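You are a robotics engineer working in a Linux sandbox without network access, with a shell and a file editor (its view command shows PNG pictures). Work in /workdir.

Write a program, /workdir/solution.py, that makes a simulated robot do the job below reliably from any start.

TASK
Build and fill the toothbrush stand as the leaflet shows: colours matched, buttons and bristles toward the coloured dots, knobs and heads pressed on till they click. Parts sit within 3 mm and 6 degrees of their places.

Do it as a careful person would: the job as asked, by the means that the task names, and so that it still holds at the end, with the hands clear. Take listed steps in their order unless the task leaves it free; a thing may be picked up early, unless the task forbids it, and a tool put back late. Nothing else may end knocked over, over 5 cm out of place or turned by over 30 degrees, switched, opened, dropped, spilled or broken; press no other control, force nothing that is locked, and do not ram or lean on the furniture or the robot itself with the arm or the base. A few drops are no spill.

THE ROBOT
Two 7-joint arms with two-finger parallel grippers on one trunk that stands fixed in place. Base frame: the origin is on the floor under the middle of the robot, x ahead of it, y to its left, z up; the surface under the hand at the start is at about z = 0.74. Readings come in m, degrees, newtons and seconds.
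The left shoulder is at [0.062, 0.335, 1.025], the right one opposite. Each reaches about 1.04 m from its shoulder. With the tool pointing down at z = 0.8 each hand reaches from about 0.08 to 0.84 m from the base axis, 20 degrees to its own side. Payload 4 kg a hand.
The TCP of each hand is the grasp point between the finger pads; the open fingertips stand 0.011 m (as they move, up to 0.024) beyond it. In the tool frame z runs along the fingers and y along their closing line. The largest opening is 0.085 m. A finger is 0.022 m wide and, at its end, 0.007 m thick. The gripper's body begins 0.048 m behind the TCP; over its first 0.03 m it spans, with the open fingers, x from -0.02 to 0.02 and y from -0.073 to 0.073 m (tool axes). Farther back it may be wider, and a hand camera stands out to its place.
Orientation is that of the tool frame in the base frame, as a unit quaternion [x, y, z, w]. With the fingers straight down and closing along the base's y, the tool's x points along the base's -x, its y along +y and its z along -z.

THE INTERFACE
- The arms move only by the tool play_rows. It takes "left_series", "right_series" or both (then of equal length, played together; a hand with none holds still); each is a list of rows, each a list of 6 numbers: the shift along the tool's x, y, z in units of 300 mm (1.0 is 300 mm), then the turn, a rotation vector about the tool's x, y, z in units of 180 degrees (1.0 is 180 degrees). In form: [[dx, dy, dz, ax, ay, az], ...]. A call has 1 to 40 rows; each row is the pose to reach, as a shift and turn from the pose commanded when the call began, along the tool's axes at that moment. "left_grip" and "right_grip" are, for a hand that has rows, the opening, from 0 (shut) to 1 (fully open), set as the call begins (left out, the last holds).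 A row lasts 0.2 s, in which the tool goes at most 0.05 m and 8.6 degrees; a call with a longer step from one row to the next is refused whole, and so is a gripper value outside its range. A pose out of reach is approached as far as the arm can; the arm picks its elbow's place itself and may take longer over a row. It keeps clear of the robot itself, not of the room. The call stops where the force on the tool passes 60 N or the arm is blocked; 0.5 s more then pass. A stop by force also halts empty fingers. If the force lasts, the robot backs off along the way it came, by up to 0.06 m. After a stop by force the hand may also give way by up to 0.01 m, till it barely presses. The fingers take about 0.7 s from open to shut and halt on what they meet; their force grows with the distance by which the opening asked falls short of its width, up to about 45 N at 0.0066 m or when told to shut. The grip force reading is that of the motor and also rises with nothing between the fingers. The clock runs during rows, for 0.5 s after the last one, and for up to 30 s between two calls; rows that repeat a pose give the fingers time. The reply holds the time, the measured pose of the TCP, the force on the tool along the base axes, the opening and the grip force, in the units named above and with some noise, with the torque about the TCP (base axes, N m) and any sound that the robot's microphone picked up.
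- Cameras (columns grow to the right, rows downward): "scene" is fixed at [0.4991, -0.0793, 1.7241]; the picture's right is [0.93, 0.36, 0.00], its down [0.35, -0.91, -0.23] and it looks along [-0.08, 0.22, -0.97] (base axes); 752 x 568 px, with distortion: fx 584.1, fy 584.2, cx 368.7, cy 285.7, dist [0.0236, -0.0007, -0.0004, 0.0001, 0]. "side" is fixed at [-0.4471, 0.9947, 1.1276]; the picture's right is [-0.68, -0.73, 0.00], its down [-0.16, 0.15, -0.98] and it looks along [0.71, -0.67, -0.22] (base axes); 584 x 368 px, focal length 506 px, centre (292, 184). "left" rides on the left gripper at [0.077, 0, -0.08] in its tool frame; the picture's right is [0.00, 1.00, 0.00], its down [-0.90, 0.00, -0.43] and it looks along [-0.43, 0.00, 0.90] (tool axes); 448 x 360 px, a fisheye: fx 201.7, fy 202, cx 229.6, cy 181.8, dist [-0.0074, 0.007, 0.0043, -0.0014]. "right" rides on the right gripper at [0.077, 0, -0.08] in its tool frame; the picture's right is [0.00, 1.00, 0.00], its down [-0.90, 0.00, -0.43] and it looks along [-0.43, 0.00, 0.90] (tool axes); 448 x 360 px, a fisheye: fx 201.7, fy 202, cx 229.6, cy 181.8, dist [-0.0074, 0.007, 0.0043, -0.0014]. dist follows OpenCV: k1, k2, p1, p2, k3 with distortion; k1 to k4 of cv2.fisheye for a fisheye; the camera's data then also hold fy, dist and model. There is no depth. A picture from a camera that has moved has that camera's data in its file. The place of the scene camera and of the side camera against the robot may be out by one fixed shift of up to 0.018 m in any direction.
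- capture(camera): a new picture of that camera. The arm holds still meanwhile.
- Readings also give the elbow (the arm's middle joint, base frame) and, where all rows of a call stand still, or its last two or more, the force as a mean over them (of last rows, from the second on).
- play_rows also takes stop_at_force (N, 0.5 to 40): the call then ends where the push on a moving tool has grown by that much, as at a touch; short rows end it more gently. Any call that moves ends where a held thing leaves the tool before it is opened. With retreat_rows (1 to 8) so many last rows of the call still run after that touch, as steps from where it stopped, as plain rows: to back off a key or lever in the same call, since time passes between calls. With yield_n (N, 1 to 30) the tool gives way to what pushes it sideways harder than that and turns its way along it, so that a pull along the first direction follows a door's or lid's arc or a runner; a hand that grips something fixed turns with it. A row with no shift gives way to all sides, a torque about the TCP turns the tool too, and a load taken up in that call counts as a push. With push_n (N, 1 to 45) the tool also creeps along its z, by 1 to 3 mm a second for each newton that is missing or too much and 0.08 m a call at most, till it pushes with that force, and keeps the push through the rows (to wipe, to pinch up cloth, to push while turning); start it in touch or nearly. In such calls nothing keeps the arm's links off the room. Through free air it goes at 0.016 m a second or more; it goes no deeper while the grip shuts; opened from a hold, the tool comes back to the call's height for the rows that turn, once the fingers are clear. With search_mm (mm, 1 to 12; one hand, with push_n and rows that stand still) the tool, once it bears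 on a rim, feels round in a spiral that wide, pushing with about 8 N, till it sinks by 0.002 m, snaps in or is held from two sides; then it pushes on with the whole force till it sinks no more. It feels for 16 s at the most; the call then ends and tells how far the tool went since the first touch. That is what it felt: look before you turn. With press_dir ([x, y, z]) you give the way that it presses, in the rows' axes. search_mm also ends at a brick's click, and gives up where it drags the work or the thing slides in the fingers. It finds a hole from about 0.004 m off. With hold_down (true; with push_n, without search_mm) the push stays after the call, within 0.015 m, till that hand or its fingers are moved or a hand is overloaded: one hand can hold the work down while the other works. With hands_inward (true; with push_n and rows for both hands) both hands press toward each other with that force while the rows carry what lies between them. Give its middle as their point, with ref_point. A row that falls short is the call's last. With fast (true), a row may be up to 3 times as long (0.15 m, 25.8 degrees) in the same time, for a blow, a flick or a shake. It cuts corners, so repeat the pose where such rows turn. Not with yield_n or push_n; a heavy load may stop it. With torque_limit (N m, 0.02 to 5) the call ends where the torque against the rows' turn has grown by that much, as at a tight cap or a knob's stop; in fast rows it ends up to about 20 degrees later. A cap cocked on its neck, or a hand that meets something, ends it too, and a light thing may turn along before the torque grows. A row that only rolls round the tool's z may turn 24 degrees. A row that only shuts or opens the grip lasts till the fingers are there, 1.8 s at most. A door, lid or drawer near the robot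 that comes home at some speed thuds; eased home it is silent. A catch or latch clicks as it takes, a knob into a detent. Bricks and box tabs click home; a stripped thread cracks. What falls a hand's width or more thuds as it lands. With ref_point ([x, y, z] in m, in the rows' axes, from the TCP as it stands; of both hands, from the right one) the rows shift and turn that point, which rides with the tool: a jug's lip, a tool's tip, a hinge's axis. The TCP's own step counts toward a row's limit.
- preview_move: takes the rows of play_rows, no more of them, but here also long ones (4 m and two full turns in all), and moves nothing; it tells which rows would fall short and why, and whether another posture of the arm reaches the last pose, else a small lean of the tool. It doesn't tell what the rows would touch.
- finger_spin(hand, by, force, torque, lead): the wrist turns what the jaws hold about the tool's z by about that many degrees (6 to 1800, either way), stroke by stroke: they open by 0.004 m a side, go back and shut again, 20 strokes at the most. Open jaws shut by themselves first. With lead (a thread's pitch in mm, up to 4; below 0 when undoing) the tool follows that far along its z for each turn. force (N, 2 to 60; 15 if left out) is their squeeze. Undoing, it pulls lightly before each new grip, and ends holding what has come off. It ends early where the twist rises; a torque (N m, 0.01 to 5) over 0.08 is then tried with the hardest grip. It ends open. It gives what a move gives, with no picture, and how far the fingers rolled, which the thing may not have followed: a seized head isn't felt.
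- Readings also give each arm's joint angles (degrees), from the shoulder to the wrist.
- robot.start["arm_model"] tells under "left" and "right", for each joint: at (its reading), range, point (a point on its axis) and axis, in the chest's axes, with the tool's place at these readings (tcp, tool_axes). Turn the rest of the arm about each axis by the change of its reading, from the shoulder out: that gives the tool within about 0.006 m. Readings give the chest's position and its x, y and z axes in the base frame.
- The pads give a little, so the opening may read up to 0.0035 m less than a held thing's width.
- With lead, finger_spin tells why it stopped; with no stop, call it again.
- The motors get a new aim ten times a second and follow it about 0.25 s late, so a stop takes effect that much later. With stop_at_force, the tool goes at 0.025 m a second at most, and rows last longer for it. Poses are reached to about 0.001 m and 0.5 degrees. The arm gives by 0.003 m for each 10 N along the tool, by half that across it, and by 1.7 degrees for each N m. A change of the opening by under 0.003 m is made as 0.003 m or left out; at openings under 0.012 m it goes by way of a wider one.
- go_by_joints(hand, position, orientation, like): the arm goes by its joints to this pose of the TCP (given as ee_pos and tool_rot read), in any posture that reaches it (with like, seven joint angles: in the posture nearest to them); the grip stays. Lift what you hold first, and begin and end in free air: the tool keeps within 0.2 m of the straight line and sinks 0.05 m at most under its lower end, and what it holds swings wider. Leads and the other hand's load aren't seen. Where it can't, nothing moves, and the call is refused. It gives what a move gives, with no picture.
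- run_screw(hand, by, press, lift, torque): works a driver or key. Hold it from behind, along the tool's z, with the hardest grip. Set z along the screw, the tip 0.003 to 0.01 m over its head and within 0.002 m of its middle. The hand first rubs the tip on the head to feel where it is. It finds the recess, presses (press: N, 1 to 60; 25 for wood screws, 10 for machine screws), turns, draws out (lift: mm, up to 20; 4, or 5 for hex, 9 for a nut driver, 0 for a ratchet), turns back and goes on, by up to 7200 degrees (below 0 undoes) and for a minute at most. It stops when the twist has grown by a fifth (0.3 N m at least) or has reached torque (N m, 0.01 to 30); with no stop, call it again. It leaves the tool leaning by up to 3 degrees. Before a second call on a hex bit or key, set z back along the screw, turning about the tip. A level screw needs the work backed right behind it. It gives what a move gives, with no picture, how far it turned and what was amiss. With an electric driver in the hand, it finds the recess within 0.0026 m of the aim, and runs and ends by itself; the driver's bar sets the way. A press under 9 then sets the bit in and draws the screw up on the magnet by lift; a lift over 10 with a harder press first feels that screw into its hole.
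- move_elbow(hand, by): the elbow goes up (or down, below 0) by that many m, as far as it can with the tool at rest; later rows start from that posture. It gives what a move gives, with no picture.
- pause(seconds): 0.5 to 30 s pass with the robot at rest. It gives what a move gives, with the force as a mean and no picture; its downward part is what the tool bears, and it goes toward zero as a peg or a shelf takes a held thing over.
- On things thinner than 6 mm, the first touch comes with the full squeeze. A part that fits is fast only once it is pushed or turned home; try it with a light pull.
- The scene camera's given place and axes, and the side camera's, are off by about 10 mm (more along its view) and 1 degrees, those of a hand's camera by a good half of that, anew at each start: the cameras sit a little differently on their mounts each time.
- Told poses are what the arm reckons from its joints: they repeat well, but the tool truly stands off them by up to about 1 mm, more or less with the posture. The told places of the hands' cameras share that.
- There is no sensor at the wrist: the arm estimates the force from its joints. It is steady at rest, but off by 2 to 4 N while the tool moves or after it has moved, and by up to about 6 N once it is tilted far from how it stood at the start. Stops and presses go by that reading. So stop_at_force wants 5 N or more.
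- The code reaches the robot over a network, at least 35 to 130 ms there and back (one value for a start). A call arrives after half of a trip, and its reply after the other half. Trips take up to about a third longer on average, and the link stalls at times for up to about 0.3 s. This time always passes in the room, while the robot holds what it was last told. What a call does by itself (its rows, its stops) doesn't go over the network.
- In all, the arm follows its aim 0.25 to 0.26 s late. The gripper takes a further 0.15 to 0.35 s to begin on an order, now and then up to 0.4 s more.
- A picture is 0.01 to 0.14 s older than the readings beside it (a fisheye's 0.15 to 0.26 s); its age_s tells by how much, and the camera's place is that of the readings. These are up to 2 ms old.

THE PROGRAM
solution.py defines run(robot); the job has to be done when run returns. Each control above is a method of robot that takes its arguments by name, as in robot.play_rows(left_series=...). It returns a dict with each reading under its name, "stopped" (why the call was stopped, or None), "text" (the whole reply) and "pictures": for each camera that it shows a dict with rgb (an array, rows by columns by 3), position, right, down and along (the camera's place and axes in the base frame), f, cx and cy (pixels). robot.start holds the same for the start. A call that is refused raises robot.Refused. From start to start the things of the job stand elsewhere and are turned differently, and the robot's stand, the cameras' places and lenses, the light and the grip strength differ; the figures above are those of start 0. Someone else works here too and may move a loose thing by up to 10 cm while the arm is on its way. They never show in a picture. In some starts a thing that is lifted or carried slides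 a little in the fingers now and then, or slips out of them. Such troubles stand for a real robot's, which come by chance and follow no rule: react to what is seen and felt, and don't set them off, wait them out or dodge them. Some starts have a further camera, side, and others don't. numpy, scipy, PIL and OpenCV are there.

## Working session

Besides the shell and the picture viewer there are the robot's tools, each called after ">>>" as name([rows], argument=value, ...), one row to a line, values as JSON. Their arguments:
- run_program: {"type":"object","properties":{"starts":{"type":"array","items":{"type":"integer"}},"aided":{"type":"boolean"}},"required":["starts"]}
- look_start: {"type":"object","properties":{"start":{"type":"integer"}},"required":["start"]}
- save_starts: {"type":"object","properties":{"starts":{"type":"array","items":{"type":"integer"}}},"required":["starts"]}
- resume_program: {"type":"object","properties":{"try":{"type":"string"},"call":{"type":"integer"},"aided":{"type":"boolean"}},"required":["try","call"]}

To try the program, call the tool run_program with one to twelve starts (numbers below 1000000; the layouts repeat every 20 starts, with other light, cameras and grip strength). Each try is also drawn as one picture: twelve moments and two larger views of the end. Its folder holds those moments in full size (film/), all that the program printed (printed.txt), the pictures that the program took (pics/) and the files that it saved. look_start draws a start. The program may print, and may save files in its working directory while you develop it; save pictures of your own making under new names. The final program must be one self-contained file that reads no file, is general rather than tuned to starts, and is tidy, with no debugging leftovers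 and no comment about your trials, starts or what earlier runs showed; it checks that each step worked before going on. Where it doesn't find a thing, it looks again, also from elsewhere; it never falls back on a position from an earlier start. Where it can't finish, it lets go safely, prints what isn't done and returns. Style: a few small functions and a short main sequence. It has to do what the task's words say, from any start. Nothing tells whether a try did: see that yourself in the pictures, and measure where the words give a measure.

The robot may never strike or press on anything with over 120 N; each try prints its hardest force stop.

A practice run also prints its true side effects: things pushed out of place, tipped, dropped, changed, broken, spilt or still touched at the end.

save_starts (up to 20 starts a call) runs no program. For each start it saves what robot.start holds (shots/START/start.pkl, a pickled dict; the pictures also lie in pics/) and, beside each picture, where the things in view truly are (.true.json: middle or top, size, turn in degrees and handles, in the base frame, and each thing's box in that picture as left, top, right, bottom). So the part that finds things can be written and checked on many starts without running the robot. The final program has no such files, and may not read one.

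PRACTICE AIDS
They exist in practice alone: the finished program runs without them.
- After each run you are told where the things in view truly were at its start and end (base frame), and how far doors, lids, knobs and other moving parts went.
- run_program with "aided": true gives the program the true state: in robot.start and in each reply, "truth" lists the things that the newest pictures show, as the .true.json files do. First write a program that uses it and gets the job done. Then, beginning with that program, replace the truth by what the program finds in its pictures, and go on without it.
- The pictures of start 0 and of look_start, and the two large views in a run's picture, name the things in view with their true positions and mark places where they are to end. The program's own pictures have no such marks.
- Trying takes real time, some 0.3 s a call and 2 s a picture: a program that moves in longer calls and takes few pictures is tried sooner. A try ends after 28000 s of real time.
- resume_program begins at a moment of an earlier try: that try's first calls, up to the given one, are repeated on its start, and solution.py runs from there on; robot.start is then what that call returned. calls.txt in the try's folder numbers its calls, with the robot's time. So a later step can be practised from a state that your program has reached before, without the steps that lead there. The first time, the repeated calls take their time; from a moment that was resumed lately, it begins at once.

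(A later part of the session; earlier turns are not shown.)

>>> run_program(starts=[52,53,54,55,56,57])

```text
start 52: the program ran to its end; ended at 2749 s after 1518 calls; force stops 0; side effects: none; picture: runs/031_start52/film.png
truly, at the start (base frame, m): square post middle [0.455, -0.209, 0.796], turned -90.0 degrees; square post middle [0.455, -0.271, 0.796], turned -90.0 degrees; brush rail middle [0.284, -0.04, 0.745], turned 95.0 degrees; blue drip cup middle [0.632, 0.13, 0.751], turned -101.0 degrees; blue toothbrush handle middle [0.55, 0.263, 0.824], turned -78.0 degrees; green drip cup middle [0.77, 0.36, 0.751], turned -162.0 degrees; green toothbrush handle middle [0.55, 0.379, 0.824], turned -115.0 degrees; red drip cup middle [0.344, 0.217, 0.751], turned 16.0 degrees; red toothbrush handle middle [0.55, 0.205, 0.824], turned -60.0 degrees; purple drip cup middle [0.604, 0.046, 0.751], turned 26.0 degrees; purple toothbrush handle middle [0.55, 0.321, 0.824], turned -98.0 degrees; rinsing beaker middle [0.467, 0.338, 0.776], turned 48.0 degrees; mint toothpaste middle [0.609, -0.209, 0.795], turned 93.0 degrees; sand timer middle [0.376, -0.184, 0.78], turned -2.0 degrees; post knob middle [0.415, -0.412, 0.75], turned 26.0 degrees; post knob middle [0.351, -0.258, 0.75], turned -16.0 degrees
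truly, at the end (base frame, m): square post middle [0.504, 0.128, 0.8], turned -90.0 degrees; square post middle [0.504, -0.128, 0.8], turned -180.0 degrees; brush rail middle [0.504, 0.0, 0.835], turned 90.0 degrees; blue drip cup middle [0.504, 0.078, 0.759], turned -98.0 degrees; blue toothbrush handle middle [0.504, 0.079, 0.831], turned -90.0 degrees; green drip cup middle [0.505, 0.026, 0.759], turned 124.0 degrees; green toothbrush handle middle [0.505, 0.026, 0.831], turned -90.0 degrees; red drip cup middle [0.504, -0.027, 0.759], turned 18.0 degrees; red toothbrush handle middle [0.505, -0.027, 0.831], turned -90.0 degrees; purple drip cup middle [0.504, -0.078, 0.759], turned 32.0 degrees; purple toothbrush handle middle [0.505, -0.079, 0.831], turned -90.0 degrees; rinsing beaker middle [0.437, 0.085, 0.784], turned 123.0 degrees; mint toothpaste middle [0.577, 0.036, 0.751], turned -177.0 degrees; sand timer middle [0.436, -0.08, 0.788], turned -79.0 degrees; post knob middle [0.504, -0.128, 0.851], turned 25.0 degrees; post knob middle [0.504, 0.128, 0.851], turned 120.0 degrees
cpu 162 clock 2749 placed 18 | blue cup@148:DROP [643 116 740]/0 | post@222:DROP None [471 -167 744]/0 [463 -143 759]/0 | rail@338:DROP [286 -37 738]/0 | red head@556:DROP [522 -88 843]/0 | green head@621:DROP [529 -167 747]/90 DROP [564 -180 750]/0 [563 -178 747]/0 None [565 -181 753]/0 [566 -176 754]/90 [564 -182 755]/0 [565 -172 734]/0 it is not where the pi None [568 -175 753]/90 [562 -181 743]/0 nopush None [535 -170 753]/0 [554 -120 753]/0 nopush [554 -116 752]/0 [554 -117 753]/0 nopush None [537 -168 745]/0 [554 -119 751]/0 nopush None [535 -175 754]/0 [542 -144 747]/90 nopush None [537 -168 744]/0 [554 -119 751]/0 nopush None the green head does no | blue head@1085:DROP [551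 -218 748]/0 | timer@1205:DROP [351 -152 755]/90 setdown [270 145 754]/90 setdown [320 442 739]/0 push None [592 -179 754]/90 [592 -179 753]/90 | tube@1376:the fingers missed it [557 -164 753]/90 push [578 -18 753]/90 nopush [578 -18 754]/90 [579 -18 754]/90 nopush [579 -18 753]/90 [578 -18 753]/90 nopush [579 -17 753]/90 [579 -18 753]/

start 53: the program ran to its end; ended at 1630 s after 1076 calls; force stops 0; side effects: none; picture: runs/031_start53/film.png
truly, at the start (base frame, m): square post middle [0.405, -0.159, 0.796], turned -90.0 degrees; square post middle [0.405, -0.221, 0.796], turned -90.0 degrees; brush rail middle [0.243, 0.007, 0.745], turned -85.0 degrees; blue drip cup middle [0.653, 0.237, 0.751], turned -101.0 degrees; blue toothbrush handle middle [0.5, 0.313, 0.824], turned -78.0 degrees; green drip cup middle [0.38, 0.318, 0.751], turned 120.0 degrees; green toothbrush handle middle [0.5, 0.429, 0.824], turned -115.0 degrees; red drip cup middle [0.374, 0.417, 0.751], turned -133.0 degrees; red toothbrush handle middle [0.5, 0.255, 0.824], turned -60.0 degrees; purple drip cup middle [0.247, 0.426, 0.751], turned -45.0 degrees; purple toothbrush handle middle [0.5, 0.371, 0.824], turned -98.0 degrees; rinsing beaker middle [0.56, 0.533, 0.776], turned 51.0 degrees; mint toothpaste middle [0.463, -0.343, 0.795], turned -3.0 degrees; sand timer middle [0.485, -0.397, 0.78], turned -173.0 degrees; post knob middle [0.57, -0.274, 0.75], turned -125.0 degrees; post knob middle [0.539, 0.088, 0.75], turned 10.0 degrees
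truly, at the end (base frame, m): square post middle [0.454, 0.178, 0.8], turned -89.0 degrees; square post middle [0.506, -0.113, 0.751], turned 24.0 degrees; brush rail middle [0.243, 0.007, 0.745], turned -85.0 degrees; blue drip cup middle [0.454, 0.128, 0.759], turned -101.0 degrees; blue toothbrush handle middle [0.5, 0.313, 0.824], turned -78.0 degrees; green drip cup middle [0.453, 0.077, 0.759], turned 166.0 degrees; green toothbrush handle middle [0.5, 0.429, 0.824], turned -115.0 degrees; red drip cup middle [0.454, 0.024, 0.759], turned -133.0 degrees; red toothbrush handle middle [0.5, 0.255, 0.824], turned -60.0 degrees; purple drip cup middle [0.454, -0.029, 0.759], turned 0.0 degrees; purple toothbrush handle middle [0.5, 0.371, 0.824], turned -98.0 degrees; rinsing beaker middle [0.56, 0.533, 0.776], turned 51.0 degrees; mint toothpaste middle [0.463, -0.343, 0.795], turned -3.0 degrees; sand timer middle [0.485, -0.397, 0.78], turned -173.0 degrees; post knob middle [0.57, -0.274, 0.75], turned -125.0 degrees; post knob middle [0.539, 0.088, 0.75], turned 10.0 degrees
cpu 132 clock 1630 placed 5 | post@215:DROP None [464 155 756]/0 [510 382 753]/0 None it is not  [514 383 751]/0 None it is not  [515 385 751]/0 None it is not  [513 380 748]/0 None it is not  [514 382 750]/0 None it is not  [463 154 756]/0 None it is not  [513 382 756]/0 None it is not  [490 337 730]/0 None [461 -131 754]/90 it is not  None [513 382 754]/0 it is not  None [514 382 750]/0 it is not  the post does not get

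start 54: the program ran to its end; ended at 1553 s after 1035 calls; force stops 0; side effects: none; picture: runs/031_start54/film.png
truly, at the start (base frame, m): square post middle [0.455, -0.209, 0.796], turned -90.0 degrees; square post middle [0.455, -0.271, 0.796], turned -90.0 degrees; brush rail middle [0.292, 0.039, 0.745], turned 99.0 degrees; blue drip cup middle [0.393, 0.245, 0.751], turned 25.0 degrees; blue toothbrush handle middle [0.55, 0.263, 0.824], turned -78.0 degrees; green drip cup middle [0.734, 0.311, 0.751], turned 99.0 degrees; green toothbrush handle middle [0.55, 0.379, 0.824], turned -115.0 degrees; red drip cup middle [0.287, 0.305, 0.751], turned 24.0 degrees; red toothbrush handle middle [0.55, 0.205, 0.824], turned -60.0 degrees; purple drip cup middle [0.584, 0.075, 0.751], turned -116.0 degrees; purple toothbrush handle middle [0.55, 0.321, 0.824], turned -98.0 degrees; rinsing beaker middle [0.419, 0.387, 0.776], turned 99.0 degrees; mint toothpaste middle [0.639, -0.217, 0.795], turned -169.0 degrees; sand timer middle [0.286, -0.32, 0.78], turned -162.0 degrees; post knob middle [0.661, -0.35, 0.75], turned -104.0 degrees; post knob middle [0.473, -0.451, 0.75], turned -60.0 degrees
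truly, at the end (base frame, m): square post middle [0.369, -0.119, 0.761], turned -101.0 degrees; square post middle [0.455, -0.271, 0.796], turned -90.0 degrees; brush rail middle [0.291, 0.039, 0.745], turned 98.0 degrees; blue drip cup middle [0.504, 0.077, 0.759], turned -5.0 degrees; blue toothbrush handle middle [0.55, 0.263, 0.824], turned -78.0 degrees; green drip cup middle [0.504, 0.026, 0.759], turned 85.0 degrees; green toothbrush handle middle [0.55, 0.379, 0.824], turned -115.0 degrees; red drip cup middle [0.504, -0.025, 0.759], turned 25.0 degrees; red toothbrush handle middle [0.55, 0.205, 0.824], turned -60.0 degrees; purple drip cup middle [0.505, -0.078, 0.759], turned -70.0 degrees; purple toothbrush handle middle [0.55, 0.321, 0.824], turned -98.0 degrees; rinsing beaker middle [0.419, 0.387, 0.776], turned 99.0 degrees; mint toothpaste middle [0.639, -0.217, 0.795], turned -169.0 degrees; sand timer middle [0.286, -0.32, 0.78], turned -162.0 degrees; post knob middle [0.661, -0.35, 0.75], turned -104.0 degrees; post knob middle [0.473, -0.451, 0.75], turned -60.0 degrees
cpu 138 clock 1553 placed 4 | green cup@126:DROP [669 250 736]/0 it is not between the slid | post@238:DROP None it is not  [568 274 743]/0 None it is not  [567 333 744]/0 None it is not  [315 -47 746]/0 None [568 336 749]/0 it is not  None [568 337 743]/0 it is not  None [568 333 745]/0 it is not  None [568 331 746]/0 it is not  the post does not get

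start 55: the program ran to its end; ended at 781 s after 453 calls; force stops 0; side effects: none; picture: runs/031_start55/film.png
truly, at the start (base frame, m): square post middle [0.505, -0.259, 0.796], turned -90.0 degrees; square post middle [0.505, -0.321, 0.796], turned -90.0 degrees; brush rail middle [0.365, -0.103, 0.745], turned -87.0 degrees; blue drip cup middle [0.485, 0.407, 0.751], turned -115.0 degrees; blue toothbrush handle middle [0.6, 0.213, 0.824], turned -78.0 degrees; green drip cup middle [0.732, 0.202, 0.751], turned 134.0 degrees; green toothbrush handle middle [0.6, 0.329, 0.824], turned -115.0 degrees; red drip cup middle [0.511, 0.215, 0.751], turned -122.0 degrees; red toothbrush handle middle [0.6, 0.155, 0.824], turned -60.0 degrees; purple drip cup middle [0.461, 0.327, 0.751], turned -26.0 degrees; purple toothbrush handle middle [0.6, 0.271, 0.824], turned -98.0 degrees; rinsing beaker middle [0.366, 0.147, 0.776], turned -108.0 degrees; mint toothpaste middle [0.72, -0.43, 0.795], turned 124.0 degrees; sand timer middle [0.518, -0.393, 0.78], turned 61.0 degrees; post knob middle [0.459, -0.402, 0.75], turned 93.0 degrees; post knob middle [0.444, -0.245, 0.75], turned 172.0 degrees
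truly, at the end (base frame, m): square post middle [0.554, 0.078, 0.8], turned -180.0 degrees; square post middle [0.554, -0.178, 0.8], turned -90.0 degrees; brush rail middle [0.416, -0.102, 0.745], turned -91.0 degrees; blue drip cup middle [0.554, 0.027, 0.759], turned -88.0 degrees; blue toothbrush handle middle [0.6, 0.213, 0.824], turned -78.0 degrees; green drip cup middle [0.554, -0.024, 0.759], turned 104.0 degrees; green toothbrush handle middle [0.6, 0.329, 0.824], turned -115.0 degrees; red drip cup middle [0.555, -0.075, 0.759], turned -121.0 degrees; red toothbrush handle middle [0.6, 0.155, 0.824], turned -60.0 degrees; purple drip cup middle [0.554, -0.129, 0.759], turned 3.0 degrees; purple toothbrush handle middle [0.6, 0.271, 0.824], turned -98.0 degrees; rinsing beaker middle [0.366, 0.147, 0.776], turned -108.0 degrees; mint toothpaste middle [0.72, -0.43, 0.795], turned 124.0 degrees; sand timer middle [0.518, -0.393, 0.78], turned 61.0 degrees; post knob middle [0.459, -0.402, 0.75], turned 93.0 degrees; post knob middle [0.32, -0.359, 0.75], turned 169.0 degrees
cpu 46 clock 781 placed 6 | blue cup@148:DROP [532 136 739]/0 | post@273:15pecks | rail@292:DROP [417 -103 740]/0 | knob@329:setdown nopush [417 -102 740]/0 [417 -102 739]/0 nopush [417 -102 740]/0 [417 -102 739]/0 nopush [417 -102 740]/0 | rail@452:the rail does not get

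start 56: the program ran to its end; ended at 1713 s after 1131 calls; force stops 0; side effects: none; picture: runs/031_start56/film.png
truly, at the start (base frame, m): square post middle [0.405, -0.209, 0.796], turned -90.0 degrees; square post middle [0.405, -0.271, 0.796], turned -90.0 degrees; brush rail middle [0.25, 0.052, 0.745], turned -92.0 degrees; blue drip cup middle [0.371, 0.306, 0.751], turned -64.0 degrees; blue toothbrush handle middle [0.5, 0.263, 0.824], turned -78.0 degrees; green drip cup middle [0.617, 0.275, 0.751], turned -60.0 degrees; green toothbrush handle middle [0.5, 0.379, 0.824], turned -115.0 degrees; red drip cup middle [0.642, 0.374, 0.751], turned 171.0 degrees; red toothbrush handle middle [0.5, 0.205, 0.824], turned -60.0 degrees; purple drip cup middle [0.475, 0.459, 0.751], turned -154.0 degrees; purple toothbrush handle middle [0.5, 0.321, 0.824], turned -98.0 degrees; rinsing beaker middle [0.302, 0.396, 0.776], turned 41.0 degrees; mint toothpaste middle [0.348, -0.437, 0.795], turned -26.0 degrees; sand timer middle [0.571, -0.232, 0.78], turned -150.0 degrees; post knob middle [0.374, -0.321, 0.75], turned 114.0 degrees; post knob middle [0.598, -0.391, 0.75], turned 122.0 degrees
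truly, at the end (base frame, m): square post middle [0.454, 0.128, 0.8], turned 180.0 degrees; square post middle [0.463, -0.186, 0.758], turned -71.0 degrees; brush rail middle [0.25, 0.052, 0.745], turned -92.0 degrees; blue drip cup middle [0.454, 0.077, 0.759], turned -123.0 degrees; blue toothbrush handle middle [0.5, 0.263, 0.824], turned -78.0 degrees; green drip cup middle [0.454, 0.026, 0.759], turned -60.0 degrees; green toothbrush handle middle [0.5, 0.379, 0.824], turned -115.0 degrees; red drip cup middle [0.454, -0.025, 0.759], turned 163.0 degrees; red toothbrush handle middle [0.5, 0.205, 0.824], turned -60.0 degrees; purple drip cup middle [0.455, -0.078, 0.759], turned -154.0 degrees; purple toothbrush handle middle [0.5, 0.321, 0.824], turned -98.0 degrees; rinsing beaker middle [0.302, 0.396, 0.776], turned 41.0 degrees; mint toothpaste middle [0.348, -0.437, 0.795], turned -26.0 degrees; sand timer middle [0.571, -0.232, 0.78], turned -150.0 degrees; post knob middle [0.374, -0.321, 0.75], turned 114.0 degrees; post knob middle [0.598, -0.391, 0.75], turned 122.0 degrees
cpu 135 clock 1713 placed 5 | red cup@101:it is not between the DROP [704 290 737]/0 | post@264:DROP None [465 106 754]/0 it is not  [629 107 753]/0 None it is not  [627 107 748]/0 None [514 272 742]/0 it is not  None [514 331 745]/0 it is not  [247 -30 742]/0 None [513 332 737]/0 it is not  [247 -31 742]/0 None it is not  [514 339 745]/0 None it is not  [514 341 742]/0 None it is not  [465 100 758]/0 None [515 271 742]/0 it is not  [247 -30 742]/0 None it is not  the post does not get

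start 57: the program ran to its end; ended at 4803 s after 2765 calls; force stops 0; side effects: none; picture: runs/031_start57/film.png
truly, at the start (base frame, m): square post middle [0.505, -0.259, 0.796], turned -90.0 degrees; square post middle [0.505, -0.321, 0.796], turned -90.0 degrees; brush rail middle [0.331, -0.064, 0.745], turned -88.0 degrees; blue drip cup middle [0.337, 0.191, 0.751], turned 120.0 degrees; blue toothbrush handle middle [0.6, 0.213, 0.824], turned -78.0 degrees; green drip cup middle [0.461, 0.365, 0.751], turned 92.0 degrees; green toothbrush handle middle [0.6, 0.329, 0.824], turned -115.0 degrees; red drip cup middle [0.483, 0.187, 0.751], turned 177.0 degrees; red toothbrush handle middle [0.6, 0.155, 0.824], turned -60.0 degrees; purple drip cup middle [0.629, 0.017, 0.751], turned 149.0 degrees; purple toothbrush handle middle [0.6, 0.271, 0.824], turned -98.0 degrees; rinsing beaker middle [0.689, 0.274, 0.776], turned -54.0 degrees; mint toothpaste middle [0.362, -0.252, 0.795], turned 105.0 degrees; sand timer middle [0.684, -0.098, 0.78], turned -109.0 degrees; post knob middle [0.623, -0.053, 0.75], turned 136.0 degrees; post knob middle [0.478, -0.452, 0.75], turned 85.0 degrees
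truly, at the end (base frame, m): square post middle [0.554, 0.078, 0.8], turned 179.0 degrees; square post middle [0.553, -0.178, 0.8], turned -90.0 degrees; brush rail middle [0.553, -0.049, 0.835], turned -90.0 degrees; blue drip cup middle [0.554, 0.029, 0.759], turned 90.0 degrees; blue toothbrush handle middle [0.554, 0.03, 0.831], turned -90.0 degrees; green drip cup middle [0.554, -0.024, 0.759], turned 99.0 degrees; green toothbrush handle middle [0.554, -0.023, 0.831], turned -90.0 degrees; red drip cup middle [0.553, -0.075, 0.759], turned -154.0 degrees; red toothbrush handle middle [0.553, -0.074, 0.831], turned -90.0 degrees; purple drip cup middle [0.553, -0.127, 0.759], turned 89.0 degrees; purple toothbrush handle middle [0.662, 0.214, 0.753], turned 171.0 degrees; rinsing beaker middle [0.487, 0.035, 0.784], turned 169.0 degrees; mint toothpaste middle [0.369, 0.301, 0.795], turned 25.0 degrees; sand timer middle [0.485, -0.129, 0.788], turned 169.0 degrees; post knob middle [0.554, 0.078, 0.851], turned 136.0 degrees; post knob middle [0.553, -0.178, 0.851], turned -70.0 degrees
cpu 206 clock 4803 placed 17 | red cup@101:it slipped out of the [550 -54 780]/180 it slipped out of the [389 182 761]/180 setdown [440 255 757]/90 setdown [320 438 739]/0 | post@310:DROP [407 3 751]/90 setdown [427 278 751]/90 setdown [320 439 738]/0 | knob@498:it slipped out of the [661 -134 740]/0 | green handle@576:it slipped out of the None [750 326 751]/90 it is not  None [648 321 718]/0 [747 326 753]/90 DROP [696 183 765]/90 nopush [750 339 754]/90 [618 344 750]/90 setdown [368 257 753]/90 setdown [320 445 740]/0 | blue handle@911:DROP None [739 85 752]/90 push something is in the fi [772 145 751]/90 [738 197 765]/90 something is in the fi [753 131 752]/90 setdown [368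 256 752]/90 it is not between the [408 247 752]/90 setdown [320 440 740]/0 | purple handle@1169:it slipped out of the [600 271 743]/0 it slipped out of the None it is not  [705 214 739]/0 None it is not  the purple handle does | red head@1866:DROP [452 -45 766]/90 setdown [336 218 746]/90 setdown [320 440 740]/0 | green head@1997:DROP [569 -1
```

```bash
cd /workdir && ls && cat solution.py && wc -l src/*.py main.py && ls runs | tail -5
```

```text
__pycache__
build.py
calib.pkl
dev.py
devlib.py
e1.py
e2.py
e3.py
e4.py
e5.py
e6.py
e7.py
ed.py
geo.py
h.pkl
kin.py
lg
main.py
mech.py
mont.py
mount0l.npy
mount0r.npy
o1
o2
off.py
pics
runs
shots
snapb.py
solution.py
src
src_ctx7_start
src_ctx8_start
start0
syn.pkl
syn.py
t1.py
t10.py
t11.py
t12.py
t13.py
t14.py
t15.py
t16.py
t17.py
t18.py
t1l.py
t2.py
t20.py
t21.py
t22.py
t23.py
t24.py
t25.py
t26.py
t27.py
t28.py
t29.py
t3.py
t30.py
t31.py
t32.py
t33.py
t34.py
t35.py
t36.py
t37.py
t4.py
t40.py
t42.py
t43.py
t44.py
t45.py
t46.py
t5.py
t50.py
t51.py
t52.py
t53.py
t54.py
t55.py
t6.py
t7.py
t8.py
t9.py
truth.py
v
wrap.py
import sys; sys.path.insert(0,'/workdir')
import dev
dev.DROPS[:]=[dict(cup=.15,post=.25,rail=.3,knob=.3,handle=.5,head=.4,beaker=.9,timer=.8,tube=.8)]
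run=dev.run
    90 src/a_head.py
   241 src/b_view.py
    91 src/c_base.py
   232 src/d_parts.py
   190 src/e_arm.py
   238 src/f_bench.py
   288 src/g_job.py
  1370 main.py
  2740 total
031_start53
031_start54
031_start55
031_start56
031_start57
```

```bash
cd /workdir && cat src/a_head.py src/b_view.py src/c_base.py
```

```text
"""Build and fill the toothbrush stand, guided by the two hand cameras."""
import itertools
from collections import namedtuple
from contextlib import contextmanager

import cv2
import numpy as np
from numpy.linalg import inv, norm
from scipy.optimize import least_squares
from scipy.spatial import cKDTree
from scipy.spatial.transform import Rotation

MM = 1e-3
TABLE = 0.74
UP = np.array([0.0, 0.0, 1.0])
STANDING = np.eye(4)
COLOURS = ("red", "green", "blue", "purple")
# Middle and half width of each hue in degrees, and its least saturation.
HUES = {"red": (2, 20, 0.3), "wood": (36, 13, 0.2), "yellow": (52, 9, 0.45), "green": (118, 42, 0.2),
        "teal": (178, 25, 0.25), "blue": (222, 22, 0.25), "purple": (270, 28, 0.2)}


class Trouble(Exception):
    """A step did not work."""


class Blocked(Trouble):
    """No hand can take a part to where it is to go."""


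# ------------------------------------------------------------------ geometry
# A pose is a 4 x 4 matrix. Angles are in degrees.

def wrap(angle, period=360):
    return (angle + period / 2) % period - period / 2


def unit(v):
    return v / (norm(v, axis=-1, keepdims=True) + 1e-12)


def bearing(v):
    return np.degrees(np.arctan2(v[1], v[0]))


def rigid(position, rotation):
    pose = np.eye(4)
    pose[:3, :3], pose[:3, 3] = rotation.as_matrix(), position
    return pose


def upright(position=(0, 0, 0), yaw=0):
    return rigid(position, Rotation.from_euler("z", yaw, degrees=True))


def raised(pose, by):
    return upright(by * UP) @ pose


def nudged(pose, x, pivot):
    """The pose after a shift x[:3] and a turn x[3:] in the axes of the pivot."""
    return pivot @ rigid(x[:3], Rotation.from_rotvec(x[3:], degrees=True)) @ inv(pivot) @ pose


def apply(pose, points):
    return points @ pose[:3, :3].T + pose[:3, 3]


def spot_of(pose):
    return pose[:3, 3]


def yaw_of(pose):
    return bearing(pose[:3, 0])


def tilt_of(pose):
    """0 for a thing that stands, 90 for one that lies and 180 for one that is upside down."""
    return 90 * round(1 - pose[2, 2])


def chunks(rows, most=8000):
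    return np.array_split(rows, len(rows) // most + 1)


def grid(middle, half, step):
    x, y = (np.linspace(-h, h, round(2 * h / step) + 1) for h in np.broadcast_to(half, 2))
    return np.stack(np.broadcast_arrays(x[:, None], y, 0.0), -1).reshape(-1, 3) + middle


# ------------------------------------------------------------------ pictures

class View:
    """A hand camera's picture, with the pose of the camera and of the fingers."""

    def __init__(self, picture, mount, gains, hand, opening):
        self.rgb = picture["rgb"].astype(np.float32) * gains.astype(np.float32)
        axes = np.array([picture[k] for k in ("right", "down", "along")]).T
        self.told = rigid(picture["position"], Rotation.from_matrix(axes))
        self.focal = np.array([picture["f"], picture["fy"]], np.float32)
        self.centre = np.array([picture["cx"], picture["cy"]], np.float32)
        self.dist = np.array([*picture["dist"][::-1], 1], np.float32)
        self.hand, self.maps = hand, {}
        self.remount(mount)
        rows, columns = np.indices(self.rgb.shape[:2])
        self.free = (rows > 3) & (np.hypot(columns - picture["cx"], rows - picture["cy"]) < 1.04 * picture["f"])
        boxes = [itertools.product((x0, x1), side * np.linspace(y0, y1, 4), np.linspace(z0, z1, 4))
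                 for side in (-1, 1) for x0, x1, y0, y1, z0, z1 in hand_boxes(opening)[:4]]
        self.free = self.free_of([apply(hand, np.array(list(box)) * MM) for box in boxes])

    def remount(self, mount):
        """Correct the camera's told pose by a shift and a turn in its own axes."""
        pose = nudged(self.told, mount, self.told)
        self.eye, self.axes = spot_of(pose), pose[:3, :3]

    def project(self, points):
        q = (points - self.eye.astype(points.dtype)) @ self.axes.astype(points.dtype)
        off = np.hypot(q[..., 0], q[..., 1]) + 1e-9
        angle = np.arctan2(off, q[..., 2])
        return q[..., :2] * (angle * np.polyval(self.dist, angle * angle) / off)[..., None] * self.focal + self.centre

    def free_of(self, bodies):
        """The mask of the usable pixels that none of the bodies covers; each is given by points on it."""
        free = self.free.astype(np.uint8)
        for points in bodies:
            cv2.fillConvexPoly(free, cv2.convexHull(self.project(points).round().astype(np.int32)), 0)
        return free

    def shows(self, pixels, bodies=()):
        free = self.free_of(bodies) if bodies else self.free
        return sample(free, pixels.reshape(len(pixels), -1, 2), cv2.INTER_NEAREST).reshape(pixels.shape[:-1])

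    def map(self, name):
        """How strongly each pixel has a colour; for "white" only differences count."""
        if name not in self.maps:
            smooth = cv2.GaussianBlur(self.rgb, (0, 0), 0.6) + 4
            hue, saturation, _ = cv2.split(cv2.cvtColor(smooth, cv2.COLOR_RGB2HSV))
            if name == "white":
                self.maps[name] = 2.2 * np.log(np.maximum(smooth.min(2), 45)) - 3 * np.maximum(saturation, 0.12)
            else:
                middle, width, least = HUES[name]
                self.maps[name] = (np.clip(3 * (1 - abs(wrap(hue - middle)) / width), 0, 1)
                                   * np.clip(2 * saturation / least - 1, 0, 1))
        return self.maps[name]


def sample(image, pixels, how=cv2.INTER_LINEAR):
    return cv2.remap(image, pixels.astype(np.float32), None, how, borderMode=cv2.BORDER_REPLICATE)


def white_balance(picture):
    """Channel gains that make the table grey."""
    pixels = picture["rgb"][20:200, 100:350].reshape(-1, 3).astype(float)
    grey = np.median(pixels[(np.ptp(pixels, axis=1) < 0.25 * pixels.max(1)) & (pixels.max(1) > 40)], axis=0)
    return grey.mean() / grey


def hand_boxes(opening):
    """The bulk of one half of the hand as boxes (x0, x1, y0, y1, z0, z1), in mm in the tool's frame."""
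    gap = opening / MM / 2
    tip = np.interp(gap, [10, 19, 27.5, 35, 42.5], [24, 23, 20.5, 16.5, 11])
    wide = min(gap + 38, 74)
    return np.array([[-11, 11, gap, gap + 9, -13, tip], [-11, 11, gap, gap + 20, -13, -2], [-14, 14, gap, wide, -50, -12],
                     [-20, 20, 0, wide, -83, -48], [0, 101, 0, 25, -115, -78], [-56, 79, 0, 46, -330, -83]])


# Rough search. A probe is a colour, a point that has it and a point nearby that has not, in mm.

def contrast(view, probes, poses, round_=False):
    """How well the probes fit at each pose, and what share of them the picture shows.

    Those of a round thing are first turned until their x axis points away from the camera.
    """
    spots, axes = poses[:, :3, 3].astype(np.float32), poses[:, :3, :3].transpose(0, 2, 1).astype(np.float32)
    if round_:
        axes[:, 1] = unit(np.cross(axes[:, 2], spots - view.eye))
        axes[:, 0] = np.cross(axes[:, 1], axes[:, 2])
    score, seen = 0, 0
    for colour in sorted({probe[0] for probe in probes}):
        pairs = np.array([probe[1:] for probe in probes if probe[0] == colour], np.float32) * MM
        inner, outer = (view.project(spots[:, None] + pairs[:, k] @ axes) for k in (0, 1))
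        shown = view.shows(inner) & view.shows(outer)
        step = sample(view.map(colour), inner) - sample(view.map(colour), outer)
        score, seen = score + (np.clip(step, -0.5, 1) * shown).sum(1), seen + shown.sum(1)
    return score / len(probes), seen / len(probes)


def rate(views, probes, spots, stance=STANDING, round_=True):
    """The probes' mean fit over the pictures that show them, for a thing that has this stance at each spot."""
    if not len(spots):
        return np.zeros(0)
    poses = np.tile(stance, (len(spots), 1, 1))
    poses[:, :3, 3] += spots
    score, seen = np.hstack([np.sum([contrast(view, probes, chunk, round_) for view in views], 0) for chunk in chunks(poses)])
    return score / (np.maximum(seen, 0.8) + 0.1 * (len(views) - 1))


def peaks(spots, scores, count, apart):
    """The indices of the best spots, best first."""
    scores, found = scores.copy(), []
    for _ in range(count):
        found.append(scores.argmax())
        scores[norm(spots - spots[found[-1]], axis=1) < apart] = -1
    return found


def best_poses(views, probes, spots, stances=(STANDING,), round_=True):
    """Up to four poses at which the probes fit well, the best first."""
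    if not len(spots):
        return []
    scores = np.array([rate(views, probes, spots, stance, round_) for stance in stances])
    return [upright(spots[k]) @ stances[scores[:, k].argmax()] for k in peaks(spots, scores.max(0), 4, 0.007)
            if scores[:, k].max() > max(0.27, 0.7 * scores.max())]


def disc_probes(colour, inner, outer, height, count=8):
    return [(colour, (inner * np.cos(a), inner * np.sin(a), height), (outer * np.cos(a), outer * np.sin(a), height))
            for a in np.arange(count) * 2 * np.pi / count]


def rod_probes(colour, inner, outer, *heights):
    return [(colour, (0, side * inner, h), (0, side * outer, h)) for h in heights for side in (-1, 1)]


def end_probes(colour, inner, outer, height):
    """Probes across the far rim of a top or, with radii below zero, the near rim of a foot."""
    return [(colour, (x * inner, y * inner, height), (x * outer, y * outer, height))
            for x, y in ((0.8, -0.6), (1, 0), (0.8, 0.6))]


# Fine fit. An outline is an array of rows (point, tangent), in mm.

def ring(radius, height, middle=(0, 0), facing=0, span=360, count=24):
    a = np.radians(facing + span * ((np.arange(count) + 0.5) / count - 0.5))
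    c, s = np.cos(a), np.sin(a)
    return np.column_stack([middle[0] + radius * c, middle[1] + radius * s, height + 0 * a, -s, c, 0 * a])


def arc(eye, radius, height, count=8):
    """The half of a ring toward the eye or, with a radius below zero, away from it."""
    return ring(radius, height, facing=bearing(eye), span=140, count=count)


def badge(x, height, radius, facing=0, span=360, count=10):
    """A ring that stands upright across the x axis."""
    return ring(radius, x, (0, height), facing, span, count)[:, [2, 0, 1, 5, 3, 4]]


def line(start, end, count=8):
    start, end = np.array(start, float), np.array(end, float)
    share = np.linspace(0.12, 0.88, count)[:, None]
    return np.hstack([start + share * (end - start), np.tile(unit(end - start), (count, 1))])


def rectangle(half_x, half_y, height, count=6):
    corners = [(x * half_x, y * half_y, height) for x, y in ((1, 1), (-1, 1), (-1, -1), (1, -1))]
    return np.vstack([line(corners[k - 1], corners[k], count) for k in range(4)])


def flanks(eye, *profile):
    """The two sides of a round shaft with this profile of (radius, height) pairs, as seen from eye."""
    rows = []
    for low, high in zip(profile, profile[1:]):
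        spread = np.degrees(np.arccos(min(1, low[0] / np.hypot(*eye[:2]))))
        for side in (upright(yaw=bearing(eye) + a) for a in (-spread, spread)):
            rows.append(line(*(apply(side, np.array([r, 0, h])) for r, h in (low, high)), 4))
    return np.vstack(rows)


def posed(outline, pose):
    return apply(pose, outline[:, :3] * MM), outline[:, 3:] @ pose[:3, :3].T


def find_edges(view, points, tangents, reach):
    """For each point the nearest strong edge across the tangent: its pixel, normal, weight and visibility."""
    pixels = view.project(points)
    normals = unit(view.project(points + 1e-4 * tangents) - pixels) @ [[0, 1], [-1, 0]]
    steps = np.arange(-reach - 1, reach + 1.01, 0.25)
    profile = sample(view.rgb, pixels[:, None] + steps[:, None] * normals[:, None], cv2.INTER_CUBIC)
    slope = norm(profile[:, 6:] - profile[:, :-6], axis=2) / (profile.mean((1, 2))[:, None] + 40)
    before, here, after = slope[:, :-2], slope[:, 1:-1], slope[:, 2:]
    steps = steps[4:-4]
    merit = here * (here >= before) * (here >= after) * np.exp(-0.5 * (steps / reach) ** 2)
    best = np.arange(len(points)), merit.argmax(1)
    shift = steps[best[1]] + 0.125 * (before[best] - after[best]) / (before[best] - 2 * here[best] + after[best] - 1e-9)
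    weights = np.clip(merit[best] / 0.15 - 0.3, 0, 1)
    return pixels + np.clip(shift, -reach, reach)[:, None] * normals, normals, weights, view.shows(pixels)


def fit_edges(views, model, guess, spread, reaches=(3, 2, 1.5)):
    """Move a model onto the pictures' edges. model(view, x) gives points and tangents.

    spread tells how far each parameter may be from its guess. Returns the parameters and the
    share of the visible outline that then lies on an edge.
    """
    guess, spread = np.array(guess, float), np.array(spread, float)
    x = guess

    def misses(x):
        return np.concatenate([((v.project(model(v, x)[0]) - pixels) * normals).sum(1)
                               for v, (pixels, normals, _, _) in zip(views, found)])

    def residuals(x, scale):
        robust = scale * np.arctan(misses(x) * weights * shown / scale)
        return np.r_[robust, 0.4 * (x - guess) / spread]

    for reach in reaches:
        found = [find_edges(v, *model(v, x), reach) for v in views]
        weights, shown = (np.concatenate([f[k] for f in found]) for k in (2, 3))
        x = least_squares(residuals, x, x_scale=spread, max_nfev=8, args=(0.35 * reach,)).x
    return x, ((abs(misses(x)) < 0.9) * weights * shown).sum() / max(shown.sum(), 0.4 * len(shown))


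def fit_pose(views, outline, guess, spread, pivot=None, reaches=(3, 2, 1.5)):
    """Fit the pose of outline(eye); spread is in mm and degrees, in the axes of the pivot."""
    pivot = guess if pivot is None else pivot
    lines = {view: outline(apply(inv(guess), view.eye) / MM) for view in views}
    x, support = fit_edges(views, lambda view, x: posed(lines[view], nudged(guess, x, pivot)), np.zeros(6),
                           np.multiply(spread, [MM, MM, MM, 1, 1, 1]), reaches)
    return nudged(guess, x, pivot), support


def agreement(view, outline, poses):
    """How well an outline lies on a picture's edges at each of these poses."""
    points, tangents = (rows @ poses[:, :3, :3].transpose(0, 2, 1) for rows in (outline[:, :3] * MM, outline[:, 3:]))
    pixels = view.project(points + poses[:, None, :3, 3])
    normals = unit(view.project(points + poses[:, None, :3, 3] + 1e-4 * tangents) - pixels) @ [[0, 1], [-1, 0]]
    inner, outer = (sample(view.rgb, pixels + side * normals) for side in (-0.8, 0.8))
    return (np.tanh(6 * norm(inner - outer, axis=2) / ((inner + outer).mean(2) + 80)) * view.shows(pixels)).mean(1)


# ------------------------------------------------------------------ the base and the leaflet
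# The base's frame, in mm: origin in the middle of its top, x toward the back, y along it.

BASE_HEIGHT = 0.018
STATIONS = (-78, -26, 26, 78)
POST_SITES = (128, -128)
FRONT_X, DOT_X, BACK_X = -30.6, 8, 36
FRONT_POCKETS = {"beaker": (85, 26.25), "timer": (-80, 15.9), "tube": (0, 15.1)}
BASE_TOP = grid([0, 0, 0], (66, 148), 10) * MM
DOTS = np.array([[DOT_X, y, 0, 0, 0, 0] for y in STATIONS])
BASE_MARKS = np.vstack([ring(5.6, 0.9, (DOT_X, y), count=16) for y in STATIONS]
                       + [ring(radius, 0, (FRONT_X, y)) for y, radius in FRONT_POCKETS.values()]
                       + [rectangle(66.5, 149, 0, 10) + [0.6, 0, 0, 0, 0, 0]]
                       + [ring(19.9, 0, (BACK_X, y)) for y in STATIONS])


def row_pose(dots):
    """A pose in the middle of a row of dots, with its y along them and toward the left."""
    along = np.linalg.svd(dots - dots.mean(0))[2][0]
    return upright(dots.mean(0), wrap(bearing(along) - 90, 180))


def dot_rows(view, middle, half, step):
    """What may be the row of four dots in the wood, as one picture shows it; the likeliest first."""
    def misfit(row):
        dots = spots[row]
        ideal = apply(row_pose(dots), np.outer(STATIONS, [0, MM, 0]))
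        return norm(dots - ideal, axis=1).max() + 0.012 * (1 - scores[row].min())

    spots = grid([*middle[:2], TABLE + BASE_HEIGHT], half, step)
    scores = rate([view], disc_probes("wood", 9, 0, 0, 6) + disc_probes("wood", 18, 2, 0, 6), spots)
    holes = sorted(peaks(spots, scores, 14, 0.02), key=lambda k: spots[k, 1])
    rows = sorted(map(list, itertools.combinations(holes, 4)), key=misfit)
    return [spots[row] for row in rows[:4] if misfit(row) < 0.013]


def base_in(view, middle):
    """The base's rough pose, where a picture shows its dots and its edges round that spot; else None."""
    for dots in dot_rows(view, middle, (0.25, 0.35), 0.003):
        base = row_pose(dots) @ upright([-DOT_X * MM, 0, 0])
        if fit_pose([view], lambda eye: BASE_MARKS, base, (3, 3, 4, 0.5, 0.5, 2))[1] > 0.5:
            return base
    return None


def read_stations(views, base):
    """Each colour's place along the base."""
    dots = apply(base, DOTS[:, :3] * MM)
    scores = {colour: rate(views, disc_probes(colour, 2, 9, 0), dots) for colour in COLOURS}
    order = max(itertools.permutations(COLOURS), key=lambda order: sum(scores[c][k] for k, c in enumerate(order)))
    return dict(zip(order, STATIONS))


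def calibrate(views, base):
    """Solve the camera's mount and the base's pose from several pictures of the bare base; None if they disagree."""
    def model(view, x, outline):
        view.remount(x[:6])
        return posed(outline, upright(x[6:9], x[9]))

    def misses(x):
        return np.ravel([view.project(model(view, x, DOTS)[0]) - pixels for view, pixels in seen])

    seen = [(view, view.project(dots)) for view in views for dots in dot_rows(view, spot_of(base), (0.07, 0.12), 0.001)[:1]]
    if len(seen) < 4:
        return None
    guess = np.r_[np.zeros(6), spot_of(base), yaw_of(base)]
    spread = np.array([0.005] * 3 + [0.6] * 3 + [0.01, 0.01, 0.005, 2])
    x = least_squares(lambda x: np.r_[misses(x), (x - guess) / spread], guess, loss="soft_l1", x_scale=spread).x
    x, support = fit_edges([view for view, _ in seen], lambda view, x: model(view, x, BASE_MARKS), x, spread)
    for view in views:
        view.remount(x[:6])
    return (x[:6], upright(x[6:9], x[9])) if support > 0.5 else None


def on_leaflet(share, y):
    """The point of the leaning leaflet at that share of its height, in mm from the middle of its foot."""
    return 159 * share, y, 6 + 256 * share


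def find_leaflet(views, base):
    """The pose of the leaflet's foot, or None where none stands behind the base."""
    probes = [("white", on_leaflet(0.05, y), (-16, y, 0)) for y in np.linspace(-190, 190, 6)]
    probes += [("white", on_leaflet(share, 198 * side), on_leaflet(share, 226 * side))
               for share in (0.1, 0.3, 0.5, 0.7) for side in (-1, 1)]
    spots = grid([*spot_of(base)[:2] + [0.27, 0], TABLE], (0.15, 0.35), 0.01)
    poses = best_poses(views, probes, spots, [upright(yaw=yaw) for yaw in range(-40, 41, 4)], False)
    edges = np.vstack([line(on_leaflet(0, -210), on_leaflet(0, 210), 16)]
                      + [line(on_leaflet(0, y), on_leaflet(0.7, y)) for y in (-210, 210)])
    return fit_pose(views, lambda eye: edges, poses[0], (8, 8, 1, 1, 2, 3), reaches=(6, 3))[0] if poses else None
```

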